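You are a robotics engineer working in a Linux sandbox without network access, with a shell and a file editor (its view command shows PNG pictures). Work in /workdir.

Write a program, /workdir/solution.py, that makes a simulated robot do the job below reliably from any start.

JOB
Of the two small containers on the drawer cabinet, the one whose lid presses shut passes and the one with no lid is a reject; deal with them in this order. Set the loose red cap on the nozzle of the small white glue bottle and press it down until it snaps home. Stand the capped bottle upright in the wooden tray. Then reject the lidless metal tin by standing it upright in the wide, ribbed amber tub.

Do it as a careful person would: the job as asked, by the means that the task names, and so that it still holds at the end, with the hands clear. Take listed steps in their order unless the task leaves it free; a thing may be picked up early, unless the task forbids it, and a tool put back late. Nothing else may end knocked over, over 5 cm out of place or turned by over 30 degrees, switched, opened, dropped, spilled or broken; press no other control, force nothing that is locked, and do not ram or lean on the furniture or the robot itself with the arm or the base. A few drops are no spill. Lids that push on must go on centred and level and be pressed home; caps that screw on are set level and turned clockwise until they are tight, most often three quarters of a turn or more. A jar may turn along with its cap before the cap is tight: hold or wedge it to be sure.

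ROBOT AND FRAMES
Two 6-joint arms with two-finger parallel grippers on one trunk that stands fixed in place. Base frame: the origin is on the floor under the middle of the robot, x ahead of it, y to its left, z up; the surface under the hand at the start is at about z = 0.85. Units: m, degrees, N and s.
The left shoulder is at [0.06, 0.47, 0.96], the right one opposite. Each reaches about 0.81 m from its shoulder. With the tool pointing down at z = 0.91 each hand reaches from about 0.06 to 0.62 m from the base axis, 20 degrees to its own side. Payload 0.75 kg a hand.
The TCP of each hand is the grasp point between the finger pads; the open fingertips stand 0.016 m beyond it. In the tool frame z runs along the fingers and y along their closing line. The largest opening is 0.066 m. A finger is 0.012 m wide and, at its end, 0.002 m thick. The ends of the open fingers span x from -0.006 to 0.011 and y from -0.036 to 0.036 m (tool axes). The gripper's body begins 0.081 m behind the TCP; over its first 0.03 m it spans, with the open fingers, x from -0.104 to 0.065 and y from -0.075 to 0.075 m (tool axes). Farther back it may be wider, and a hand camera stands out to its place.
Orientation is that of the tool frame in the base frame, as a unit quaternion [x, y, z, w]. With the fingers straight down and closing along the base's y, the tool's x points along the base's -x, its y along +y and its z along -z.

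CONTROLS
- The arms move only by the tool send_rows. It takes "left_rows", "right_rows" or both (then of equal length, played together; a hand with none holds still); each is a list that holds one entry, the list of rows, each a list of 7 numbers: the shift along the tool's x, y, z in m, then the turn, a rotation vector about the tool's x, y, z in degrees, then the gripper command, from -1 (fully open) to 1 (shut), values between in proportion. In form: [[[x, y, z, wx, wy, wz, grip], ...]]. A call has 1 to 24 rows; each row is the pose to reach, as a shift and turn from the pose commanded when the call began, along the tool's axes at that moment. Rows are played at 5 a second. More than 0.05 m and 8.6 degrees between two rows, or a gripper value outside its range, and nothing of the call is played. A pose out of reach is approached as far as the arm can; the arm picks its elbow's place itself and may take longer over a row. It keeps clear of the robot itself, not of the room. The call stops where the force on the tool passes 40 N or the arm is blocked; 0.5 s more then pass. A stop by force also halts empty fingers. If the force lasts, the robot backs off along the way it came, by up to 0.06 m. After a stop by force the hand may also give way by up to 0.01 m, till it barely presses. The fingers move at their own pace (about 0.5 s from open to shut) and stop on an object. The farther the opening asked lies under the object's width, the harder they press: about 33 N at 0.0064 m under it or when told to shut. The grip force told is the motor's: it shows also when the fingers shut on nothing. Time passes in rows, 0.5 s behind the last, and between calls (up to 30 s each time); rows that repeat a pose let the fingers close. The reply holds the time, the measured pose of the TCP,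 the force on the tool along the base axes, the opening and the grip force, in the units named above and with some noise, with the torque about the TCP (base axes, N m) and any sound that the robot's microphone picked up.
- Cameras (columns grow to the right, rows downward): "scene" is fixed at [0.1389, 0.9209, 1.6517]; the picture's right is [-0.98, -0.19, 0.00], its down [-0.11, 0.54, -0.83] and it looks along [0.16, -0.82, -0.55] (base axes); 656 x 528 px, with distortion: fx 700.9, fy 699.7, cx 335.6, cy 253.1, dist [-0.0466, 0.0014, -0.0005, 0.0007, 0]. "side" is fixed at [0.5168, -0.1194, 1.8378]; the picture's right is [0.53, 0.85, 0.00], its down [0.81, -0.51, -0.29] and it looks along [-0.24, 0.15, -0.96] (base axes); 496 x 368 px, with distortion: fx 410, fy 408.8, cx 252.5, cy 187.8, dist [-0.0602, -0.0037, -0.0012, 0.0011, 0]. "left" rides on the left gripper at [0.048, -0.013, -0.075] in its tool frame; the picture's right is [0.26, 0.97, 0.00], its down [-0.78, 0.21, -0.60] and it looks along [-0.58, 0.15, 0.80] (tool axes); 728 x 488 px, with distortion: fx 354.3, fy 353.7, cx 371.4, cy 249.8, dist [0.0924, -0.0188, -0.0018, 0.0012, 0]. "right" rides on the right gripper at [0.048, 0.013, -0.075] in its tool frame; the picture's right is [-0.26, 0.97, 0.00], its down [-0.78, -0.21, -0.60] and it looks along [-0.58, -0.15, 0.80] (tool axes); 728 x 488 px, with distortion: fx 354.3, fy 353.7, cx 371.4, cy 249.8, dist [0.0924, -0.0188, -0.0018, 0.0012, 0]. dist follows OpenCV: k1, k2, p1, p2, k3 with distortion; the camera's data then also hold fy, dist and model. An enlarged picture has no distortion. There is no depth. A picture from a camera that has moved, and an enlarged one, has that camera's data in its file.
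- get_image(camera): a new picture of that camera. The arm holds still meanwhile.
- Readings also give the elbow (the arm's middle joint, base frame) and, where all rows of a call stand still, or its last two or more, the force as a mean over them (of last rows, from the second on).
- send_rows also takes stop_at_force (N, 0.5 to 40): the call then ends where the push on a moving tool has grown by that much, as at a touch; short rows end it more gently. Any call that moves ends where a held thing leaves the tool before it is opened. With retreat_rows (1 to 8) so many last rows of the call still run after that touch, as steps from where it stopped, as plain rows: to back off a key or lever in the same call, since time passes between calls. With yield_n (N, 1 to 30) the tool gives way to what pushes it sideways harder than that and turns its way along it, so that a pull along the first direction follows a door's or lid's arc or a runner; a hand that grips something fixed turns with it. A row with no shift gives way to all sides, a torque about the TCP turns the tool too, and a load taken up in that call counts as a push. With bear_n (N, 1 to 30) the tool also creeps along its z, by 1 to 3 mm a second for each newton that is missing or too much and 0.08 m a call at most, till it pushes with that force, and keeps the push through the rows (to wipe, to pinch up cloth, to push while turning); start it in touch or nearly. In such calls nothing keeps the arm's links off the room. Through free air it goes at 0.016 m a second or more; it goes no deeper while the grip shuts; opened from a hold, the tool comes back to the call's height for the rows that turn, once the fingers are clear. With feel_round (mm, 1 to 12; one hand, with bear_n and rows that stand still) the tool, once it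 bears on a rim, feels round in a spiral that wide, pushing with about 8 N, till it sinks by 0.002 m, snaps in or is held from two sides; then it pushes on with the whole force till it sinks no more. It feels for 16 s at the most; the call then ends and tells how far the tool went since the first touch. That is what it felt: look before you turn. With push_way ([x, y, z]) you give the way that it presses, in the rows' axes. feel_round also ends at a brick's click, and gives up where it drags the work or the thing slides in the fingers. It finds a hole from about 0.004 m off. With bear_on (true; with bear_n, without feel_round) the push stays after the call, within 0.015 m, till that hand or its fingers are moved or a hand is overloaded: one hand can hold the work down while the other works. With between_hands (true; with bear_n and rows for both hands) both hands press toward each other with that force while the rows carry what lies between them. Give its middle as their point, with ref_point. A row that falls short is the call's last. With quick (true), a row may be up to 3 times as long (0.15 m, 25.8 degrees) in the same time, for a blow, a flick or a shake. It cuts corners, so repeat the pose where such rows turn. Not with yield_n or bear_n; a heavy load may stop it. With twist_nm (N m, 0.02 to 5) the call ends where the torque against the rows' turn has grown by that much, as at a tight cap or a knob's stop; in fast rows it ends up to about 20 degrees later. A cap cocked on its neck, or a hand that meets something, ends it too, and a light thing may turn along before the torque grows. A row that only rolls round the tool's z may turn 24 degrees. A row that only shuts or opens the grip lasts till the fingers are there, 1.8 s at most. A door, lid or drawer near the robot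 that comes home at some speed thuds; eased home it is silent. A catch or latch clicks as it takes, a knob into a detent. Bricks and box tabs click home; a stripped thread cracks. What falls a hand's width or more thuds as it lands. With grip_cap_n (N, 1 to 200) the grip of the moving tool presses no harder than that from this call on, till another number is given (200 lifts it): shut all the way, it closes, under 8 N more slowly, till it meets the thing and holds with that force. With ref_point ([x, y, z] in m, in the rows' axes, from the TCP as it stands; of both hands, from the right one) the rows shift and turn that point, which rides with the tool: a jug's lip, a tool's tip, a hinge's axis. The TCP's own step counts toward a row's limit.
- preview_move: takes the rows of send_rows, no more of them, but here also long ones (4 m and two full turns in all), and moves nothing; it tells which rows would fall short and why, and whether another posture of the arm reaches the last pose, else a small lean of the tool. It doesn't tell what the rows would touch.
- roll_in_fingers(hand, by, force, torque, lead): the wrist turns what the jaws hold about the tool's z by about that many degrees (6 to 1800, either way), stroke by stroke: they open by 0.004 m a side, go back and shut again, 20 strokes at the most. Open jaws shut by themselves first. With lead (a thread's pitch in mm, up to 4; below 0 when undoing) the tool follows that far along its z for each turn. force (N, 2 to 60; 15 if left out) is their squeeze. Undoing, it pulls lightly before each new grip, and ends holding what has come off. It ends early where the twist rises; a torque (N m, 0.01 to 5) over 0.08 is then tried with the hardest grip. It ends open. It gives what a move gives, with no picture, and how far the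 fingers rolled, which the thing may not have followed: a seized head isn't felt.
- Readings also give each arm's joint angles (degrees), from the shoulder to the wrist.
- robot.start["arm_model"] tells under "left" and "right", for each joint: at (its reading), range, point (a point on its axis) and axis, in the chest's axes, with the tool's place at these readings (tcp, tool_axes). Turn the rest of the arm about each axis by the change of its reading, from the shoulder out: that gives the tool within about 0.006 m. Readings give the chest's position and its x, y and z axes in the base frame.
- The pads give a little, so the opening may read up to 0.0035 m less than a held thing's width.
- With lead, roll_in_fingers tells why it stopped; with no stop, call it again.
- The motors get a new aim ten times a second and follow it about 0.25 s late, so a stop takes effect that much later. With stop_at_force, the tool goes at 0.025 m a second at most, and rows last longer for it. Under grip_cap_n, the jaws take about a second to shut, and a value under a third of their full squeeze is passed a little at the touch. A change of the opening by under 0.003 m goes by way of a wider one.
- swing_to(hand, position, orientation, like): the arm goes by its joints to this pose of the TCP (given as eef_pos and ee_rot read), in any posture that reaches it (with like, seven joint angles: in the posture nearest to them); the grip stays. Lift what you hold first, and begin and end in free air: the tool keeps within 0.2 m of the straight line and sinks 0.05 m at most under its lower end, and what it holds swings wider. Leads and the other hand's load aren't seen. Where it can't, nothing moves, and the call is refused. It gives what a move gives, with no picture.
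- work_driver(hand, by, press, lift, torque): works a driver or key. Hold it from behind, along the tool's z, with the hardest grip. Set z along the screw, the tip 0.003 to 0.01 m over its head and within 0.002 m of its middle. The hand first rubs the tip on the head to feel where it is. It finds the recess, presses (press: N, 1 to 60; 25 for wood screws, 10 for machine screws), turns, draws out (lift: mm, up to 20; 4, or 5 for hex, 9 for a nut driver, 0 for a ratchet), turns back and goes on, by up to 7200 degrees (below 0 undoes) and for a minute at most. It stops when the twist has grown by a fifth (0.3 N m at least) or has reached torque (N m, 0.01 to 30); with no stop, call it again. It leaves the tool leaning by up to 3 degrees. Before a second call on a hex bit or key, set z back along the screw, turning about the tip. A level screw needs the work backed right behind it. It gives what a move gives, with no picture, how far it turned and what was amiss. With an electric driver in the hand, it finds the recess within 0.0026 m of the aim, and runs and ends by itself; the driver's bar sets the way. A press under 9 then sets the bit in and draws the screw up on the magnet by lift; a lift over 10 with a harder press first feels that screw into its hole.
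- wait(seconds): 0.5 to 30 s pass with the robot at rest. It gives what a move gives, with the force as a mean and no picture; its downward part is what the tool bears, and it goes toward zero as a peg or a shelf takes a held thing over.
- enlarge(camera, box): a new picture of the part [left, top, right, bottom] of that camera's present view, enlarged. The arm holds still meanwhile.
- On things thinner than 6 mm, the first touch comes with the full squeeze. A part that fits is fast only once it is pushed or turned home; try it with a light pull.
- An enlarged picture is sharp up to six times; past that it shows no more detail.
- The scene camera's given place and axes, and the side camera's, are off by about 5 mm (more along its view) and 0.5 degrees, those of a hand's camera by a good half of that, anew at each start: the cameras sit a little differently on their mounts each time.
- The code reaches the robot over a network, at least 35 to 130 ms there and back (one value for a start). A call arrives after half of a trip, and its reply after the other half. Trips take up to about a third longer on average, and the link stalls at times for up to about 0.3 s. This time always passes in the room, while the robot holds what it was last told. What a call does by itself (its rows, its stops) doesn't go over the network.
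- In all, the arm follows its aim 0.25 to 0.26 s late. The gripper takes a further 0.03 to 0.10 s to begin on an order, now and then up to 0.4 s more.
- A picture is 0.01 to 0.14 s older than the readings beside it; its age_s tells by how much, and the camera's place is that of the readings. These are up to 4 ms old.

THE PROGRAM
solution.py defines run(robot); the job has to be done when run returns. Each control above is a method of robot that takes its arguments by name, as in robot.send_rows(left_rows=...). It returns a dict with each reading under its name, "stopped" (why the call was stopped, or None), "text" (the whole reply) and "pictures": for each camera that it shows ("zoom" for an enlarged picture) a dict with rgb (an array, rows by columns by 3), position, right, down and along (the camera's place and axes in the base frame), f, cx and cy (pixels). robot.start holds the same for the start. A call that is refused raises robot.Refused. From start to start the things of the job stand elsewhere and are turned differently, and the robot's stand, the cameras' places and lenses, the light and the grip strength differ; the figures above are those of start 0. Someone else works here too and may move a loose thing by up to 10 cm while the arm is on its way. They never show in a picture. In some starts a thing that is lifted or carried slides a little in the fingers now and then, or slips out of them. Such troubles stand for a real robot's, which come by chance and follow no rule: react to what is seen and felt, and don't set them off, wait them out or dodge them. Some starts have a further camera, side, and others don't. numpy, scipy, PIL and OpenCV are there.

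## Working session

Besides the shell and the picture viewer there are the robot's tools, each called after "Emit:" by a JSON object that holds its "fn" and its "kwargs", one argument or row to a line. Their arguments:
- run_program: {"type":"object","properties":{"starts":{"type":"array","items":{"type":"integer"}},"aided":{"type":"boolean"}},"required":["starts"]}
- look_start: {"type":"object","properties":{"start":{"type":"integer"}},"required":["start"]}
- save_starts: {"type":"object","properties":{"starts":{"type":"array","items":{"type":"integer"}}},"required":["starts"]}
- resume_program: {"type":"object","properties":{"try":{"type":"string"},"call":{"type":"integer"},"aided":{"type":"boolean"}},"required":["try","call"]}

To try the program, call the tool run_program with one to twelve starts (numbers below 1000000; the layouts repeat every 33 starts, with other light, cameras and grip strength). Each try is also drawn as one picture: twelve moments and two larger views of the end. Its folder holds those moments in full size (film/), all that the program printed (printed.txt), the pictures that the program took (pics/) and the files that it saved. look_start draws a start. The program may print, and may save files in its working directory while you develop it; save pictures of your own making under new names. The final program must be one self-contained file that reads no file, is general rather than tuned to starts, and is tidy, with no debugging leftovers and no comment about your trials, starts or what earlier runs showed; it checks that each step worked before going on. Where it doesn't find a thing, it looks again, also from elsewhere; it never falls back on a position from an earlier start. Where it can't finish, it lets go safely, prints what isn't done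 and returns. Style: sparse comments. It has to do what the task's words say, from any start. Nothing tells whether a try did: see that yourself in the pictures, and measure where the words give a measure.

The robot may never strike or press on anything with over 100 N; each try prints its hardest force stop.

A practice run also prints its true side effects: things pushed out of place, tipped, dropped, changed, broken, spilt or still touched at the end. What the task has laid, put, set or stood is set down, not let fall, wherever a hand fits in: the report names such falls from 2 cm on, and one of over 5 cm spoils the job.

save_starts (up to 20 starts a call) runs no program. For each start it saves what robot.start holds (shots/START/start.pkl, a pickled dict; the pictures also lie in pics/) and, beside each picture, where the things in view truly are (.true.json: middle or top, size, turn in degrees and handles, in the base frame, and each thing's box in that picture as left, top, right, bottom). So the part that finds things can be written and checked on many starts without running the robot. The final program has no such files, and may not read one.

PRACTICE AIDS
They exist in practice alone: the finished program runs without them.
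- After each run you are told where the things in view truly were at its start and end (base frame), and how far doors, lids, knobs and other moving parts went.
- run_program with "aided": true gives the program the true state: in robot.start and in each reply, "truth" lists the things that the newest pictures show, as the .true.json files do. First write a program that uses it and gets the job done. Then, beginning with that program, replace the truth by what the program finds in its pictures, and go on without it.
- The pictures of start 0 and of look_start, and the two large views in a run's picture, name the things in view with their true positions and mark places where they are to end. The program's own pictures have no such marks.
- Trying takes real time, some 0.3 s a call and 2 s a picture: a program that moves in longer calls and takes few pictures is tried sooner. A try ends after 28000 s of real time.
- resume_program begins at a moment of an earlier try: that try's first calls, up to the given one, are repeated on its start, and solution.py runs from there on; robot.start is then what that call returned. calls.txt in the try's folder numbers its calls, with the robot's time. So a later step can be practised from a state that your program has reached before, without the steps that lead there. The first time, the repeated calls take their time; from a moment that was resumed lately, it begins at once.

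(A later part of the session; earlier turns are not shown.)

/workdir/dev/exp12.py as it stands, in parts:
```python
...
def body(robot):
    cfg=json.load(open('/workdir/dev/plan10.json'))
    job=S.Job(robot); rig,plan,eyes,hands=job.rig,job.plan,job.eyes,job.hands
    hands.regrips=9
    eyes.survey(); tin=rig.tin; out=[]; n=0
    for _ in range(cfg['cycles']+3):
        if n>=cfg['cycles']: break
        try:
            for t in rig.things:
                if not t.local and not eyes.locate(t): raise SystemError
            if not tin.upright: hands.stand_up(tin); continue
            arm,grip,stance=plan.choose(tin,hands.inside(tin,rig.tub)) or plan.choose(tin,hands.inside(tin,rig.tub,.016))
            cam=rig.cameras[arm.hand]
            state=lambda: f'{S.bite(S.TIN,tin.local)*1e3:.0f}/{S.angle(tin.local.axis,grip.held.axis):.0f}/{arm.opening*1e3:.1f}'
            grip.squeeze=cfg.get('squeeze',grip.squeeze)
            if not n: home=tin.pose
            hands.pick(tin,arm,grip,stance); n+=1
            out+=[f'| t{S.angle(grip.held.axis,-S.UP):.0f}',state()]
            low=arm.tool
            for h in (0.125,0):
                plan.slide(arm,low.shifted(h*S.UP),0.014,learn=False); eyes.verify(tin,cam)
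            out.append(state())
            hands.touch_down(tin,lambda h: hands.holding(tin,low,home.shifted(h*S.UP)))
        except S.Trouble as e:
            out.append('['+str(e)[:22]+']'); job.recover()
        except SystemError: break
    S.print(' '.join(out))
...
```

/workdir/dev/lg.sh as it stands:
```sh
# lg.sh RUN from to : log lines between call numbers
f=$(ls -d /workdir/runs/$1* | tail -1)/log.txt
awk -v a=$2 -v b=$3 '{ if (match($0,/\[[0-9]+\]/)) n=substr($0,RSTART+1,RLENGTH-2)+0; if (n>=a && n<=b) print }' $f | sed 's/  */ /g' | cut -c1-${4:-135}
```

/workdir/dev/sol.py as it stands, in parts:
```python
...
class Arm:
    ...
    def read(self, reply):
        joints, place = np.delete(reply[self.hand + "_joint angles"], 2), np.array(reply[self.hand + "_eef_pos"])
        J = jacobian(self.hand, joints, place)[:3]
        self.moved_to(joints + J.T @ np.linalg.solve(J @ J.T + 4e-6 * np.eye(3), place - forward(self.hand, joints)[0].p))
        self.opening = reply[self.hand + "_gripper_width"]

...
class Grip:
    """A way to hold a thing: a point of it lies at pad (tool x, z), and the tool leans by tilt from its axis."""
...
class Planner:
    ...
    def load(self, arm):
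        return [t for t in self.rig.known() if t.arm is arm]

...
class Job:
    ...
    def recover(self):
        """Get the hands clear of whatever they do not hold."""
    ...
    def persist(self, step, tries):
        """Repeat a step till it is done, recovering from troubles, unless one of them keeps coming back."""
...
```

```bash
cd /workdir; python - <<'E'
s=open('dev/exp12.py').read()
s=s.replace("    job=S.Job(robot)","""    if cfg.get('across'):
        old=S.standing_grips
        S.standing_grips=lambda shape: old(shape) if shape is not S.TIN else [
            S.Grip((0,0,.1-d+.002),(.0068,.014),t,.0635,S.FULL_OPEN,.0001*t+.6*(.025-d)) for d in (.025,.018,.012) for t in range(10,56,5)]
    job=S.Job(robot)""",1)
s=s.replace("out.append('['+str(e)[:22]+']'); job.recover()","out.append('['+str(e)[:22]+']'); job.persist(job.recover,2)")
open('dev/exp12.py','w').write(s)
E
echo '{"cycles":7,"across":1}' > dev/plan10.json; sh dev/lg.sh 044_start57 174 210 110 | grep -vE "^ \[[0-9]+\] (scene|side|left|right)" | tail -22
```

```text
Traceback (most recent call last):
 File "/workdir/dev/wrap.py", line 62, in main
 try: (body or S.run)(robot)
 ~~~~~~~~~~~~~~~^^^^^^^
 File "/workdir/dev/exp12.py", line 27, in body
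 out.append('['+str(e)[:22]+']'); job.recover()
 ~~~~~~~~~~~^^
 File "/workdir/dev/wrap.py", line 56, in g
 r=fn(job,*a,**k); say(f'[{len(job.rig.robot.log)-1}] << {tag}',r,errs(job.rig)); return r
 File "/workdir/dev/sol.py", line 1907, in recover
 plan.slide(arm, arm.tool.shifted(0.04 * (UP if plan.load(arm) else way_out(arm.tool))), learn=False)
 ~~~~~~~~~~^^^^^^^^^^^^^^^^^^^^^^^^^^^^^^^^^^^^^^^^^^^^^^^^^^^^^^^^^^^^^^^^^^^^^^^^^^^^^^^^^^^^^^^^^^
 File "/workdir/dev/sol.py", line 1390, in slide
 arm.follow(self.leg(arm, arm.tool, goal), pace, learn)
 ~~~~~~~~~~^^^^^^^^^^^^^^^^^^^^^^^^^^^^^^^^^^^^^^^^^^^^
 File "/workdir/dev/sol.py", line 894, in follow
 track = np.vstack([self.joints] + [self.joints_for(tool) for tool in path])
 ~~~~~~~~~~~~~~~^^^^^^
 File "/workdir/dev/sol.py", line 859, in joints_for
 raise Trouble("a pose is out of reach")
sol.Trouble: a pose is out of reach
```

Emit:
{"fn": "run_program", "kwargs": {
  "starts": [57,26,119,177,144],
  "aided": true
}}

```text
start 57: the program ran to its end; ended at 371 s after 210 calls; force stops 0; side effects: none; picture: runs/045_start57/film.png
truly, at the start (base frame, m): labelled thin-glue bottle middle [0.453, -0.096, 0.902], turned -9.0 degrees; wooden tray top [0.572, -0.19, 0.858], turned 88.0 degrees; swab tin middle [0.421, 0.219, 0.9], turned 35.0 degrees; wax tub top [0.675, 0.148, 0.862], turned 36.0 degrees; nozzle cap middle [0.452, 0.05, 0.862], turned 90.0 degrees; wooden tray middle [0.572, -0.19, 0.875], turned 90.0 degrees; lid middle [0.48, 0.47, 1.033], turned -100.0 degrees
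truly, at the end (base frame, m): labelled thin-glue bottle middle [0.453, -0.096, 0.902], turned -9.0 degrees; wooden tray top [0.572, -0.19, 0.858], turned 88.0 degrees; swab tin middle [0.425, 0.216, 0.9], turned 33.0 degrees; wax tub top [0.675, 0.148, 0.862], turned 36.0 degrees; nozzle cap middle [0.452, 0.05, 0.862], turned 90.0 degrees; wood-glue bottle middle [0.48, 0.47, 0.944], turned -100.0 degrees; amber glue tub middle [0.675, 0.148, 0.907], turned 36.0 degrees; top abrasives cabinet drawer middle [0.471, -0.03, 0.719], slid to 0.0 (shut 0.0, open 0.385)
truly, parts that move: top abrasives cabinet drawer slides from 0 (shut) to 385 (open) mm: 0 at the start, 0 to 0 on the way, 0 at the end; second abrasives cabinet drawer slides from 0 (shut) to 385 (open) mm: 0 at the start, 0 to 0 on the way, 0 at the end
[48] STOPPED stopped in row 13 (left hand): the held thing left the tool; the commanded pose is now the measured one
[210] | t45 17/0/62.0 11/2/61.5 | t45 17/0/61.8 [stopped in row 13 (lef] | t55 12/0/61.4 12/0/61.4 | t45 18/0/62.9 18/0/62.9 | t45 17/0/63.3 17/0/62.2 | t45 5/1/61.6 4/1/61.6 | t45 18/0/61.7 17/0/61.7

start 26: the program ran to its end; ended at 315 s after 177 calls; force stops 0; side effects: none; picture: runs/045_start26/film.png
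truly, at the start (base frame, m): labelled thin-glue bottle middle [0.344, -0.06, 0.902], turned -1.0 degrees; wooden tray top [0.525, -0.24, 0.858], turned 88.0 degrees; swab tin middle [0.353, 0.143, 0.9], turned 178.0 degrees; wax tub top [0.561, 0.04, 0.862], turned -35.0 degrees; nozzle cap middle [0.405, 0.0, 0.862], turned 90.0 degrees; amber glue tub middle [0.561, 0.04, 0.907], turned -35.0 degrees; wooden tray middle [0.525, -0.24, 0.875], turned 90.0 degrees; lid middle [0.48, 0.42, 1.033], turned -100.0 degrees; wood-glue bottle middle [0.48, 0.42, 0.944], turned -100.0 degrees; top abrasives cabinet drawer middle [0.471, -0.08, 0.719], slid to 0.0 (shut 0.0, open 0.385)
truly, at the end (base frame, m): labelled thin-glue bottle middle [0.344, -0.06, 0.902], turned -1.0 degrees; wooden tray top [0.525, -0.24, 0.858], turned 88.0 degrees; swab tin middle [0.354, 0.14, 0.9], turned -177.0 degrees; wax tub top [0.561, 0.04, 0.862], turned -35.0 degrees; nozzle cap middle [0.405, 0.0, 0.862], turned 90.0 degrees; amber glue tub middle [0.561, 0.04, 0.907], turned -35.0 degrees; lid middle [0.48, 0.42, 1.033], turned -100.0 degrees; wood-glue bottle middle [0.48, 0.42, 0.944], turned -100.0 degrees; top abrasives cabinet drawer middle [0.471, -0.08, 0.719], slid to 0.0 (shut 0.0, open 0.385); wooden tray middle [0.525, -0.24, 0.875], turned 90.0 degrees
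truly, parts that move: top abrasives cabinet drawer slides from 0 (shut) to 385 (open) mm: 0 at the start, 0 to 0 on the way, 0 at the end; second abrasives cabinet drawer slides from 0 (shut) to 385 (open) mm: 0 at the start, 0 to 0 on the way, 0 at the end
[93] STOPPED stopped in row 10 (left hand): the held thing left the tool; the commanded pose is now the measured one
[177] | t40 24/0/62.5 24/0/62.5 | t40 25/0/62.1 25/0/62.1 | t40 26/0/62.3 25/0/62.3 | t35 25/0/62.4 [stopped in row 10 (lef] | t35 25/0/61.6 25/0/61.6 | t40 24/0/61.6 15/1/61.6 | t35 25/0/61.5 25/0/61.5

start 119: the program ran to its end; ended at 290 s after 173 calls; force stops 0; side effects: none; picture: runs/045_start119/film.png
truly, at the start (base frame, m): labelled thin-glue bottle middle [0.495, -0.078, 0.902], turned -136.0 degrees; wooden tray top [0.431, -0.24, 0.858], turned 88.0 degrees; swab tin middle [0.369, 0.162, 0.9], turned -174.0 degrees; wax tub top [0.563, 0.095, 0.862], turned -161.0 degrees; nozzle cap middle [0.311, 0.0, 0.862], turned 90.0 degrees; wooden tray middle [0.431, -0.24, 0.875], turned 90.0 degrees; amber glue tub middle [0.563, 0.095, 0.907], turned -161.0 degrees; lid middle [0.48, 0.42, 1.033], turned -100.0 degrees; wood-glue bottle middle [0.48, 0.42, 0.944], turned -100.0 degrees; top abrasives cabinet drawer middle [0.471, -0.08, 0.719], slid to 0.0 (shut 0.0, open 0.385)
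truly, at the end (base frame, m): labelled thin-glue bottle middle [0.495, -0.078, 0.902], turned -136.0 degrees; wooden tray top [0.431, -0.24, 0.858], turned 88.0 degrees; swab tin middle [0.374, 0.16, 0.9], turned -176.0 degrees; wax tub top [0.563, 0.095, 0.862], turned -161.0 degrees; nozzle cap middle [0.311, 0.0, 0.862], turned 90.0 degrees; amber glue tub middle [0.563, 0.095, 0.907], turned -161.0 degrees; lid middle [0.48, 0.42, 1.033], turned -100.0 degrees; wood-glue bottle middle [0.48, 0.42, 0.944], turned -100.0 degrees; wooden tray middle [0.431, -0.24, 0.875], turned 90.0 degrees; top abrasives cabinet drawer middle [0.471, -0.08, 0.719], slid to 0.0 (shut 0.0, open 0.385)
truly, parts that move: top abrasives cabinet drawer slides from 0 (shut) to 385 (open) mm: 0 at the start, 0 to 0 on the way, 0 at the end
[26] STOPPED stopped in row 10 (left hand): the held thing left the tool; the commanded pose is now the measured one
[173] | t30 9/0/62.3 [stopped in row 10 (lef] | t30 11/1/63.2 10/1/63.2 | t30 25/0/62.7 25/0/62.7 | t30 25/0/62.9 25/0/62.9 | t30 24/0/62.9 23/1/62.0 | t30 25/0/61.6 25/0/61.6 | t30 25/0/61.9 20/1/61.9

start 177: the program ran to its end; ended at 323 s after 184 calls; force stops 0; side effects: none; picture: runs/045_start177/film.png
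truly, at the start (base frame, m): labelled thin-glue bottle middle [0.324, -0.072, 0.902], turned -36.0 degrees; wooden tray top [0.524, -0.24, 0.858], turned 88.0 degrees; swab tin middle [0.303, 0.131, 0.9], turned 15.0 degrees; wax tub top [0.545, 0.007, 0.862], turned 179.0 degrees; nozzle cap middle [0.404, 0.0, 0.862], turned 90.0 degrees; wooden tray middle [0.524, -0.24, 0.875], turned 90.0 degrees; amber glue tub middle [0.545, 0.007, 0.907], turned 179.0 degrees; lid middle [0.48, 0.42, 1.033], turned -100.0 degrees; top abrasives cabinet drawer middle [0.471, -0.08, 0.719], slid to 0.0 (shut 0.0, open 0.385); wood-glue bottle middle [0.48, 0.42, 0.944], turned -100.0 degrees
truly, at the end (base frame, m): labelled thin-glue bottle middle [0.324, -0.072, 0.902], turned -36.0 degrees; wooden tray top [0.524, -0.24, 0.858], turned 88.0 degrees; swab tin middle [0.323, 0.056, 0.9], turned 6.0 degrees; wax tub top [0.545, 0.007, 0.862], turned 179.0 degrees; nozzle cap middle [0.404, 0.0, 0.862], turned 90.0 degrees; amber glue tub middle [0.545, 0.007, 0.907], turned 179.0 degrees; lid middle [0.48, 0.42, 1.033], turned -100.0 degrees; top abrasives cabinet drawer middle [0.471, -0.08, 0.719], slid to 0.0 (shut 0.0, open 0.385); wood-glue bottle middle [0.48, 0.42, 0.944], turned -100.0 degrees; wooden tray middle [0.524, -0.24, 0.875], turned 90.0 degrees
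truly, parts that move: top abrasives cabinet drawer slides from 0 (shut) to 385 (open) mm: 0 at the start, 0 to 0 on the way, 0 at the end
[38] STOPPED stopped in row 9 (left hand): the held thing left the tool; the commanded pose is now the measured one
[181] STOPPED stopped in row 10 (left hand): the held thing left the tool; the commanded pose is now the measured one
[184] [the tin has been moved] | t40 24/0/61.9 [stopped in row 9 (left] | t40 25/0/62.4 25/0/62.4 | t40 26/0/62.1 26/0/62.1 | t40 24/0/62.4 24/0/62.4 | t40 25/0/62.0 24/0/61.7 | t40 26/0/61.7 20/0/61.7 | t40 24/0/61.8 [stopped in row 10 (lef]

start 144: the program ran to its end; ended at 307 s after 169 calls; force stops 0; side effects: none; picture: runs/045_start144/film.png
truly, at the start (base frame, m): labelled thin-glue bottle middle [0.324, -0.072, 0.902], turned -36.0 degrees; wooden tray top [0.524, -0.24, 0.858], turned 88.0 degrees; swab tin middle [0.303, 0.131, 0.9], turned 15.0 degrees; wax tub top [0.545, 0.007, 0.862], turned 179.0 degrees; nozzle cap middle [0.404, 0.0, 0.862], turned 90.0 degrees; wooden tray middle [0.524, -0.24, 0.875], turned 90.0 degrees; amber glue tub middle [0.545, 0.007, 0.907], turned 179.0 degrees; lid middle [0.48, 0.42, 1.033], turned -100.0 degrees; top abrasives cabinet drawer middle [0.471, -0.08, 0.719], slid to 0.0 (shut 0.0, open 0.385); wood-glue bottle middle [0.48, 0.42, 0.944], turned -100.0 degrees
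truly, at the end (base frame, m): labelled thin-glue bottle middle [0.324, -0.072, 0.902], turned -36.0 degrees; wooden tray top [0.524, -0.24, 0.858], turned 88.0 degrees; swab tin middle [0.304, 0.128, 0.9], turned 25.0 degrees; wax tub top [0.545, 0.007, 0.862], turned 179.0 degrees; nozzle cap middle [0.404, 0.0, 0.862], turned 90.0 degrees; amber glue tub middle [0.545, 0.007, 0.907], turned 179.0 degrees; lid middle [0.48, 0.42, 1.033], turned -100.0 degrees; wood-glue bottle middle [0.48, 0.42, 0.944], turned -100.0 degrees; top abrasives cabinet drawer middle [0.471, -0.08, 0.719], slid to 0.0 (shut 0.0, open 0.385); wooden tray middle [0.524, -0.24, 0.875], turned 90.0 degrees
truly, parts that move: top abrasives cabinet drawer slides from 0 (shut) to 385 (open) mm: 0 at the start, 0 to 0 on the way, 0 at the end
[169] | t40 25/0/63.3 24/0/63.3 | t40 24/0/63.3 23/0/63.2 | t40 24/0/62.7 24/1/62.6 | t40 25/1/62.5 25/0/61.9 | t40 25/0/62.2 25/0/62.2 | t40 25/0/62.0 24/0/62.0 | t40 25/1/61.7 24/0/61.7
```

```bash
cd /workdir; cat > dev/t_land.py <<'E'
"""where the tin came to rest after each slip"""
import pickle,glob,sys,numpy as np
np.set_printoptions(precision=0,suppress=True,linewidth=200)
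for d in sorted(sum((glob.glob(f'runs/{r}_*') for r in sys.argv[1:]),[])):
    try: log=pickle.load(open(d+'/log.pkl','rb'))
    except Exception: continue
    tin=lambda o: next((np.array(t['centre']) for t in o.get('truth',[]) if t['name']=='swab tin' and 'centre' in t),None) if o.get('pictures') else None
    for i,(n,k,o,_) in enumerate(log):
        if o.get('stopped') and 'left the tool' in o['stopped']:
            before=next((p for j in range(i-1,-1,-1) if (p:=tin(log[j][2])) is not None),None)
            after=[p for j in range(i+1,min(i+14,len(log))) if (p:=tin(log[j][2])) is not None]
            print(d[5:],i,o.get('heard'),before*1e3,'->',*( [(after[0]-before)[:2]*1e3,(after[-1]-before)[:2]*1e3,'z',round(after[-1][2]*1e3)] if after else ['?']))
E
python dev/t_land.py 034 038 039 043 044 045
```

```text
034_start104 100 thud [316. 105. 916.] -> [ -38. -163.] [ -38. -163.] z 56
038_start149 78 None [439. 112. 915.] -> [66. 15.] [66. 15.] z 900
039_start119 80 thud [374. 153. 912.] -> [-28. -21.] [-28. -21.] z 900
039_start171 104 None [415. 226. 917.] -> [ -4. 104.] [ -4. 104.] z 881
039_start177 80 thud [305. 127. 919.] -> [65. 41.] [65. 41.] z 900
039_start99 77 None [330. 156. 900.] -> [0. 0.] [0. 0.] z 900
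043_start57 122 thud [426. 212. 910.] -> [ 19. -62.] [ 19. -62.] z 900
044_start119 108 None [382. 152. 909.] -> [-33. -24.] [-33. -24.] z 900
044_start144 182 None [366.  39. 909.] -> ?
044_start177 75 None [309. 117. 919.] -> [42. 66.] [42. 66.] z 900
044_start26 27 None [358. 138. 918.] -> [45. 44.] [45. 44.] z 900
044_start26 191 thud [362. 129. 918.] -> ?
044_start57 46 None [433. 206. 918.] -> [-19. -18.] [-19. -18.] z 900
044_start57 73 None [421. 186. 919.] -> [ -44. -127.] [ -44. -127.] z 882
044_start57 143 None [365.  59. 917.] -> [-41. -44.] [-41. -44.] z 900
044_start57 174 None [328.  10. 918.] -> [-106.  -52.] [-106.  -52.] z 777
045_start119 26 None [369. 162. 900.] -> [-8. -9.] [-8. -9.] z 900
045_start177 38 None [335.  66. 917.] -> [-1.  8.] [-1.  8.] z 900
045_start177 181 None [336.  62. 919.] -> ?
045_start26 93 None [352. 141. 918.] -> [ -9. -14.] [ -9. -14.] z 900
045_start57 48 None [426. 215. 915.] -> [ -9. -98.] [ -9. -98.] z 882
```

```bash
cd /workdir; sh dev/lg.sh 044_start57 174 210 125 | grep -vE "File|~~|\^\^" | sed 's/tub\[[^]]*\] //; s/tray\[[^]]*\] //' | head -70
```

```text
[174] STOPPED stopped in row 11 (left hand): the held thing left the tool; the commanded pose is now the measured one
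[175] >> recover t=87
[177] << recover None bottle[1.1 0.6 0.2] cap[0.3 0.5 0.1]
[177] >> locate tin t=87
 [178] scene f619 tin s0.34/0.31 c0.36 v1.00 at [249.4 31.3 898.3] [-0. 0. 1.]
 [178] scene f619 tin s0.58/0.43 c0.57 v1.00 at [253.7 143.6 880.3] [0. 1. 0.1]
 [179] scene f2878 tin s0.53/0.34 c0.57 v1.00 miss [3.5 6.8 7.9] [-0.6 -2.6 1.9] z0.6
 [179] scene f619 tin s0.36/0.27 c0.47 v1.00 at [283.3 258.2 897. ] [-0. 0. 1.]
 [179] scene f619 tin s0.56/0.38 c0.60 v1.00 at [254. 189.2 881.8] [-0. 1. -0.]
 [180] scene f2768 tin s0.43/0.32 c0.59 v1.00 miss [9.6 0.4 2.2] [-0.2 1.5 -0.4] z0.8
 [181] side f430 tin s0.75/0.28 c0.40 v1.00 at [ 268. -114.2 896. ] [-0. -0. 1.]
 [182] side f2802 tin s0.39/0.21 c0.43 v1.00 miss [ 1. -0.1 -7.1] [1.1 0.1 0. ] z0.8
 [182] side f430 tin s0.86/0.60 c0.52 v1.00 at [ 254.8 -135.2 895.2] [-0. 1. -0.]
 [183] side f2237 tin s0.87/0.58 c0.51 v1.00 miss [ 6. -0.4 28.9] [ -1.8 -10.7 0.4] z2.0
[183] >> inspect tin t=105
 [189] scene f4041 tin s0.14/0.12 c0.33 v1.00 miss [-3.4 9. 23. ] [91.6 1.3 0.3] z44.7
 [189] side f2792 tin s0.55/0.19 c0.44 v1.00 miss [15.2 21.2 3.8] [93.4 1.1 0.2] z63.9
 [189] left f1314 tin s0.45/0.22 c0.13 v0.59 miss [ 7.9 28.4 4.1] [88.1 1.5 4.6] z34.8
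 [189] right f658 tin s0.18/0.09 c-0.04 v1.00 miss [14.7 -4.6 15.6] [91. 1.4 6.5] z36.6
 [189] scene f4041 tin s0.16/0.14 c0.28 v1.00 miss [-2.7 10.7 1.2] [ 0.4 1.4 31.6] z11.9
 [189] side f2792 tin s0.84/0.49 c0.52 v1.00 miss [ 8.8 -0.1 27.5] [ 0. -8.8 0.1] z1.9
 [189] left f1314 tin s0.08/0.03 c-0.00 v0.59 miss [9.4 4.4 2. ] [ -1.2 -2.2 -92.3] z13.5
 [189] right f658 tin s0.13/0.11 c0.31 v1.00 miss [ -5.6 -25.6 -2.1] [ 2.7 1.8 38.6] z8.4
 [189] scene f4041 tin s0.41/0.05 c0.39 v1.00 miss [5.9 5.5 6.9] [-0.9 0.5 0.5] z1.6
 [189] left f1314 tin s0.56/0.12 c0.68 v0.59 miss [-31.8 49.3 -34.4] [-0.3 0.2 -1.5] z5.2
 [189] right f658 tin s0.80/0.19 c0.59 v0.92 miss [-32.4 42.2 27.3] [ 1.4 1.1 -0. ] z4.8
[189] end [-0. -1. 0.1] 0.684 0.1717 658.2
 [195] scene f3609 tin s0.09/0.07 c0.24 v1.00 miss [13.6 7. 17.5] [95. -2. 0.1] z35.3
 [195] side f2338 tin s0.24/0.17 c0.30 v1.00 miss [ 1.3 1.7 14.6] [95. -2. -0.3] z37.6
 [195] left f749 tin s0.12/0.03 c0.34 v0.36 miss [ 2.1 -3.4 20.5] [94.8 -2.4 2.9] z10.5
 [195] right f1047 tin s0.15/0.11 c0.12 v1.00 miss [ -0.5 -28.8 8.2] [95.1 -2.1 0.9] z39.5
 [195] scene f3609 tin s0.16/0.14 c0.29 v0.94 miss [-2.1 29.7 -3.3] [ 7.8 -0.1 16.3] z5.3
 [195] side f2338 tin s0.86/0.56 c0.52 v1.00 miss [11.3 -4.8 23.6] [ 3.7 -9.1 2. ] z2.7
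 [195] left f749 tin s0.07/0.05 c0.03 v0.66 miss [14.8 -1. -4.9] [ -0.6 -7.5 -86.4] z12.7
 [195] right f1047 tin s0.79/0.23 c0.55 v0.81 miss [-3.1 25.1 1.3] [ 2.8 -6. -1.9] z2.5
 [195] scene f3609 tin s0.40/0.05 c0.37 v1.00 miss [ 0.9 -0.2 -6.4] [-1.2 0.8 0.5] z2.1
 [195] left f749 tin s0.42/0.10 c0.65 v0.78 miss [-21.4 9. -52.5] [-1.1 -0.2 -1.6] z5.5
 [195] right f1047 tin s0.60/0.23 c0.62 v0.93 miss [ 7.3 5.4 -18.2] [ 2.7 6.6 -1.6] z2.0
[195] end [ 0. -1. 0.] 0.2521 0.0135 1047.0
[195] << inspect tin True tin[ 30.9 -92.1 106. ] bottle[1.3 1.2 0.2] cap[0.5 0.9 0.1]
[195] << locate tin True tin[ 30.9 -92.1 106. ] bottle[1.3 1.2 0.2] cap[0.5 0.9 0.1]
[195] >> stand_up tin t=130
[195] choose tin 0.0164 right 50.0 [ 72. 42.8 67.8 -20.6 106.6 -14.4]
[195] >> pick tin t=130
 [198] right f354 tray s0.54/0.43 c0.50 v0.50 miss [ 16.7 -41.4 -10.9] [-4.3 0.1 -5.7] z2.0
 [198] right f354 tin s0.73/0.19 c0.65 v0.86 miss [-1.8 59.3 18. ] [-1.1 -3.8 -3.1] z5.5
 [198] right f354 bottle s0.80/0.69 c1.00 v0.87 miss [ 31.3 -29.7 24.7] [-2.7 -5.6 6.8] z3.0
 [199] right f446 tin s0.84/0.22 c0.63 v0.71 miss [-29. 46.6 14.1] [ 0.3 -9.8 2.7] z8.4
 [200] right f558 tin s0.83/0.22 c0.66 v0.72 miss [-0.7 1.5 -0.1] [-1.7 -7.3 0.4] z1.2
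 [202] right f354 tin s0.82/0.20 c0.63 v0.62 miss [-5.1 7.3 5.8] [-0. 0. 0.1] z3.4
 [202] right f354 bottle s0.84/0.68 c0.83 v0.68 miss [ 28.5 -27.7 -15.8] [-3.1 -0.4 3.9] z3.9
 [203] right f365 tin s0.83/0.13 c0.62 v0.67 miss [-12.3 15. -11.7] [ 2.9 -9.4 1.6] z2.7
[203] >> recover t=137
[205] << recover None tin[ 15.7 -65. 107.8] bottle[ 16.2 -10.7 0.2] cap[0.1 1.3 0.1]
[205] >> stand_up tin t=137
[205] choose tin 0.0167 right 50.0 [ 75.4 46. 61.2 -21.1 109.2 -16. ]
[205] >> pick tin t=137
[205] >> recover t=137
[207] << recover None tin[ 15.7 -65. 107.8] bottle[ 16.2 -10.7 0.2] cap[0.1 1.3 0.1]
[207] >> stand_up tin t=137
[207] choose tin 0.0167 right 50.0 [ 75.4 46. 61.2 -21.1 109.2 -16. ]
[207] >> pick tin t=138
[207] >> recover t=138
[209] << recover None tin[ 15.7 -65. 107.8] bottle[ 16.2 -10.7 0.2] cap[0.1 1.3 0.1]
[209] >> stand_up tin t=138
[209] choose tin 0.0167 right 50.0 [ 75.4 46. 61.2 -21.1 109.2 -16. ]
[209] >> pick tin t=138
[209] >> recover t=138
urred:
```

```bash
cd /workdir; ls; cat solution.py | head; wc -l src/*.py; cat src/h_plan.py
```

```text
dev
pics
runs
shots
solution.py
src
src_old1
src_old2
src_old3
src_old4
src_old5
src_old6
src_old7
start0
v
import sys; sys.path.insert(0,'/workdir/dev')
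from exp12 import run
  208 src/a_geom.py
  144 src/b_shapes.py
  185 src/c_view.py
  164 src/d_search.py
  109 src/e_bodies.py
  119 src/f_arm.py
  224 src/g_rig.py
  243 src/h_plan.py
  561 src/i_job.py
 1957 total


# ---------------------------------------------------------------- planning

class Grip:
    """A way to hold a thing: a point of it lies at pad (tool x, z), and the tool leans by tilt from its axis."""

    def __init__(self, point, pad, tilt, width, opening, cost, squeeze=200):
        R = pointing(0, tilt)
        self.held = Pose(np.array(point) - R @ [pad[0], 0, pad[1]], R).inv()
        self.width, self.opening, self.cost, self.squeeze = width, opening, cost, squeeze


def bite(shape, held):
    """How far the fingertips reach below the top of a thing that is held thus."""
    return shape.height - held.inv()([[-0.0026, 0, 0.016], [0.0078, 0, 0.016]])[:, 2].min()


def pinch(side, tilt):
    """A grip on the tin's wall, with the part of the fingers that lies below the rim centred on it."""
    back, front = np.tan(np.radians(abs(tilt) + 17)), 0.0104 * np.cos(np.radians(tilt))
    depth = min(0.02, (0.034 - front) / back)
    bulge = (depth * back + front) ** 2 / (8 * TIN.radius)
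    corner = (np.copysign(0.5, tilt) * (depth * back - front), side * (0.0313 - bulge / 2), TIN.height - depth)
    return Grip(corner, (0.0026 + np.copysign(0.0052, tilt), 0.016), tilt, bulge + 0.001, 0.026,
                0.0001 * abs(tilt) + 0.001 * max(abs(tilt) - 42, 0))


def across(shape, height, tilt, cost):
    """A grip across a fallen thing, with the fingertips kept off the bench."""
    width, a = 2 * shape.width_at(height), np.radians(abs(tilt))
    beyond = min((shape.radius - 0.0014 - 0.0052 * abs(np.cos(a))) / np.sin(a), 0.008)
    return Grip((0, 0, height), (0.0026, 0.016 - beyond), tilt, width, min(width + 0.014, FULL_OPEN),
                cost + 0.0001 * abs(abs(tilt) - 55) + 0.002 * (tilt < 0), 200 if width < 0.013 else 20)


def fallen_grips(shape):
    heights = {CAP: (0.015, 0.008), BOTTLE: (0.072, 0.03), CAPPED: (0.096, 0.034), TIN: (0.078, 0.05, 0.022)}[shape]
    return [across(shape, height, side * tilt, 0.006 * k) for k, height in enumerate(heights) for side in (-1, 1)
            for tilt in (40, 50, 60, 75, 90, 105, 120, 135)]


def standing_grips(shape):
    if shape is TIN:
        return [pinch(side, tilt) for side in (-1, 1) for tilt in range(0, 56, 5)]
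    tilts, cost = range(10, 56, 5), lambda tilt: 0.00015 * abs(tilt - 15)
    if shape is BOTTLE:
        return [Grip((0, 0, 0.0745), (0.0026, 0.011), tilt, 0.0135, 0.03, cost(tilt), 20) for tilt in tilts]
    return [Grip((0, 0, shape.height - 0.008), (0.0026, 0.009), tilt, 0.012, 0.03, cost(tilt)) for tilt in tilts]


class Aim:
    """Where a thing is to go: (cost, pose) spots, reached from rise above. It may lean so many degrees there,
    and the fingers may come close to the things meant."""

    def __init__(self, spots, rise=0.04, lean=0, meant=()):
        self.spots, self.rise, self.lean, self.meant = spots, rise, lean, list(meant)


def bearing(hand, point):
    way = point - shoulder(hand)
    return np.degrees(np.arctan2(way[1], way[0]))


def way_out(tool):
    return unit(UP - tool.axis)


def awkwardness(hand, tool):
    """How poorly the arm takes this pose, in metres of clearance that avoiding it is worth."""
    joints = inverse(hand, tool)
    if joints is None:
        return 1.0
    spare = np.minimum(joints - JOINT_LOW, JOINT_HIGH - joints).min()
    return (2 * max(stretch(hand, tool) - REACH + 0.012, 0) + 0.002 * max(16 - joints[4], 0) + 0.004 * max(10 - spare, 0)
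            + 0.00004 * abs(joints[3]) + 0.00002 * abs(joints[5]) + 0.0002 * max(abs(joints[5]) - 80, 0))


def watching(hand, point, tilt, distance, swing=0):
    """The tool pose from which the hand's camera sees the point just ahead of the fingertips."""
    R = pointing(bearing(hand, point) + swing, tilt)
    eye = np.array([0.048, 0.013 * SIDE[hand], -0.075])
    return Pose(point - R @ (eye + distance * unit(np.array([-0.42, -0.12 * SIDE[hand], 0.9]))), R)


def parked(hand):
    return Pose([0.15, -0.24 * SIDE[hand], 1.1], pointing(30 * SIDE[hand], 15))


class Planner:
    ROOM = 0.022

    def __init__(self, rig):
        self.rig = rig

    def load(self, arm):
        return [t for t in self.rig.known() if t.arm is arm]

    def clearance(self, arm, tool, opening, meant=(), load=(), needed=-1.0):
        """Least distance from the hand, its arm and its load to anything, or the first one under what is needed.
        Fingers and load may touch what is meant."""
        fingers, body = map(tool, hand_points(arm.hand, round(min(opening, FULL_OPEN), 3)))
        near = np.vstack([fingers] + [(tool * thing.local)(thing.shape.hull()) for thing in load])
        gap = min(body[:, 2].min() - TABLE, (near[:, 2].min() - TABLE) * (4 if meant else 1))
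        things = sorted((t for t in self.rig.known() if t.arm is not arm), key=lambda t: np.linalg.norm(t.middle - tool.p))
        for thing in things:
            if gap < needed:
                return gap
            gap = min(gap, thing.shape.distance(thing.pose.inv()(body if thing in meant else np.vstack([body, near]))).min())
        joints = inverse(arm.hand, tool)
        if joints is None or (joints < JOINT_LOW).any() or (joints > JOINT_HIGH).any():
            return -1.0
        centres, radii = arm_balls(arm.hand, joints)
        return min(gap, (centres[:, 2] - radii)[5:].min() - TABLE, self.rig.off_neighbour(np.vstack([body, near])).min(),
                   (self.rig.off_neighbour(centres) - radii).min(),
                   *((thing.shape.distance(thing.pose.inv()(centres)) - radii).min() for thing in things))

    def apart(self, arm, tool):
        """Least distance from the hand to the other arm."""
        other = self.rig.other(arm)
        balls, sizes = arm_balls(other.hand, other.joints)
        balls = np.vstack([balls, other.tool([[0, 0, -0.01], [0, 0, -0.05], [-0.02, 0, -0.11]])])
        points = tool(np.vstack(hand_points(arm.hand, round(arm.opening, 3)))[::4])
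        return (np.linalg.norm(points[:, None] - balls, axis=2) - np.r_[sizes, 0.04, 0.06, 0.1]).min() - 0.015

    def best(self, options, room, least, beat=-np.inf):
        """Of (cost, poses) options with the least clearance or more, the best one's worth and first pose."""
        best = (beat, None)
        for cost, poses in sorted(options, key=lambda option: option[0]):
            gap, needed = self.ROOM, max(least, best[0] + cost + 1e-6)
            if gap < needed:
                break
            if all((gap := min(gap, room(tool, needed))) >= needed for tool in poses):
                best = (gap - cost, poses[0])
        return best if best[1] else (-np.inf, None)

    def stance(self, arm, thing, held, opening, aim, spare=0.0, beat=-np.inf):
        """The worth and tool pose of the best way to have the thing, held thus, at the aim."""
        options, hand = [], arm.hand
        rolls = [Pose((0, 0, 0), rot_z(a)) * held.inv() for a in np.radians(np.arange(0, 360, 10))]
        ends = np.array([[roll.p, roll([0, 0, -WRIST_TO_TCP])] for roll in rolls])
        for extra, spot in aim.spots:
            tips, wrists = np.moveaxis(spot(ends), 1, 0)
            excess = np.linalg.norm(wrists - shoulder(hand), axis=1) - REACH + 1.5 * spare
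            for k in np.flatnonzero((wrists[:, 2] > tips[:, 2] - 0.01) & (excess < 0.003 + 0.003 * aim.lean)):
                tool = spot * rolls[k]
                if aim.lean and excess[k] > 0:
                    tool = within_reach(hand, tool, tool.p)
                cost = extra + awkwardness(hand, tool) + 0.3 * max(excess[k], 0)
                if cost < min(0.09, self.ROOM - beat):
                    raised = within_reach(hand, tool.shifted(aim.rise * UP), spot.p + aim.rise * UP)
                    cost = max(cost, extra + awkwardness(hand, raised) - 0.024) + 0.0006 * angle(tool.axis, raised.axis)
                    options.append((cost, [tool, tool.shifted(0.04 * way_out(tool)), raised]))
        room = lambda tool, needed: self.clearance(arm, tool, opening, [thing] + aim.meant, needed=needed)
        return self.best(options, room, 0.001 + spare, beat)

    def choose(self, thing, aim):
        """The arm, grip and stance that serve best both to pick the thing and to bring it to the aim, or None."""
        grips, spare = (standing_grips(thing.shape), 0.003) if thing.upright else (fallen_grips(thing.shape), 0.0)
        best = (-np.inf, None)
        for grip in sorted(grips, key=lambda grip: grip.cost):
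            for arm in self.rig.arms.values():
                beat = (best[0] + grip.cost - 0.25 * self.ROOM) / 0.75
                worth, tool = self.stance(arm, thing, grip.held, grip.opening, Aim([(0, thing.pose)]), spare, beat)
                if worth - grip.cost > best[0]:
                    beat = (best[0] + grip.cost - 0.25 * worth) / 0.75
                    there = self.stance(arm, thing, grip.held, grip.width + 0.018, aim, 0.004, beat)[0]
                    worth = 0.75 * min(worth, there) + 0.25 * max(worth, there) - grip.cost
                    best = max(best, (worth, (arm, grip, tool)), key=lambda option: option[0])
        self.rig.note("choose", thing.shape.name, best[0], *(best[1] and (best[1][0].hand, angle(best[1][1].held.axis, -UP), inverse(best[1][0].hand, best[1][2])) or ()))
        return best[1]

    def lookout(self, arm, point, distances=(0.26, 0.32), tilts=(0, 15, 30), ignored=(), axis=None):
        """A clear pose from which the hand's camera sees the point, aslant to the axis if any, or None."""
        things = [(t.shape, t.pose) for t in self.rig.known() if t not in ignored]
        options = []
        for distance in distances:
            for tilt in tilts:
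                for swing in (0, -30, 30, -60, 60):
                    tool = watching(arm.hand, point, tilt, distance, swing)
                    eye = (tool * self.rig.cameras[arm.hand].local).p
                    covered = hidden(point[None], eye, things)[0]
                    askew = 0 if axis is None else abs(abs(unit(eye - point) @ axis) - 0.7)
                    options.append((awkwardness(arm.hand, tool) + 0.05 * (distance - distances[0]) + 0.015 * covered
                                    + 0.025 * askew + 0.0001 * abs(tilt - tilts[0]), [tool]))
        room = lambda tool, needed: min(self.clearance(arm, tool, arm.opening) - 0.015, self.apart(arm, tool))
        worth, tool = self.best(options, room, 0.003)
        return tool if worth > 0 else None

    def leg(self, arm, start, goal):
        foot = next((thing.local.p for thing in self.load(arm)), np.zeros(3))
        return [within_limits(arm.hand, within_reach(arm.hand, tool, tool(foot))) for tool in straight(start, goal)]

    def swing(self, arm, start, goal):
        """A leg on which each joint turns evenly."""
        ends = [inverse(arm.hand, self.leg(arm, end, end)[0]) for end in (start, goal)]
        if any(joints is None for joints in ends):
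            return self.leg(arm, start, goal)
        n = int(np.abs(ends[1] - ends[0]).max() / 3) + 2
        return [forward(arm.hand, joints)[0] for joints in np.linspace(*ends, n)[1:]]

    def route(self, arm, goal):
        """Legs of a clear way to the goal: straight if it can be, else over the things."""
        start, load = arm.tool, self.load(arm)
        room = lambda tool: min(self.clearance(arm, tool, arm.opening, (), load), self.apart(arm, tool))
        ends = [(end.p, max(room(self.leg(arm, end, end)[0]), -0.03)) for end in (start, goal)]
        best = (-np.inf, None)
        for over in (self.leg, self.swing):
            for height in (0, 0.96, 0.99, 1.02, 1.05, 1.075, 1.1, 1.13):
                a, b = (end.shifted(max(height - end.p[2], 0) * UP) for end in (start, goal))
                legs = [make(arm, p, q) for make, p, q in ((self.leg, start, a), (over, a, b), (self.leg, b, goal))
                        if p.gap(q)[0] > 1e-6 or p.gap(q)[1] > 1e-3]
                poses = [tool for leg in legs for tool in leg]
                joints = [arm.joints + arm.offsets] + [inverse(arm.hand, tool) for tool in poses]
                if any(q is None for q in joints) or np.abs(np.diff(joints, axis=0)[:, 3::2]).max(initial=0) > 25:
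                    continue
                wanted = lambda tool: min(self.ROOM, *(gap - 0.002 + 0.15 * np.linalg.norm(tool.p - p) for p, gap in ends))
                spare = min((room(tool) - wanted(tool) for tool in poses), default=0)
                if spare >= 0:
                    return legs
                best = max(best, (spare, legs), key=lambda option: option[0])
        if best[0] < -0.014:
            raise Trouble("there is no clear way")
        return best[1]

    def travel(self, arm, goal):
        for leg in self.route(arm, goal):
            arm.follow(leg, 0.014 if self.load(arm) else 0.02)

    def make_way(self, arm):
        """Park the other hand, unless it holds something."""
        other = self.rig.other(arm)
        if not self.load(other) and other.tool.gap(parked(other.hand))[0] > 0.04:
            self.travel(other, parked(other.hand))

    def slide(self, arm, goal, pace=0.008, learn=True):
        arm.follow(self.leg(arm, arm.tool, goal), pace, learn)

    def settle(self, arm, goal, within):
        for _ in range(5):
            if np.linalg.norm((goal.p - arm.tool.p) * [1, 1, 0.6]) < within and arm.tool.gap(goal)[1] < 0.7:
                break
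            self.slide(arm, goal, 0.006)
```

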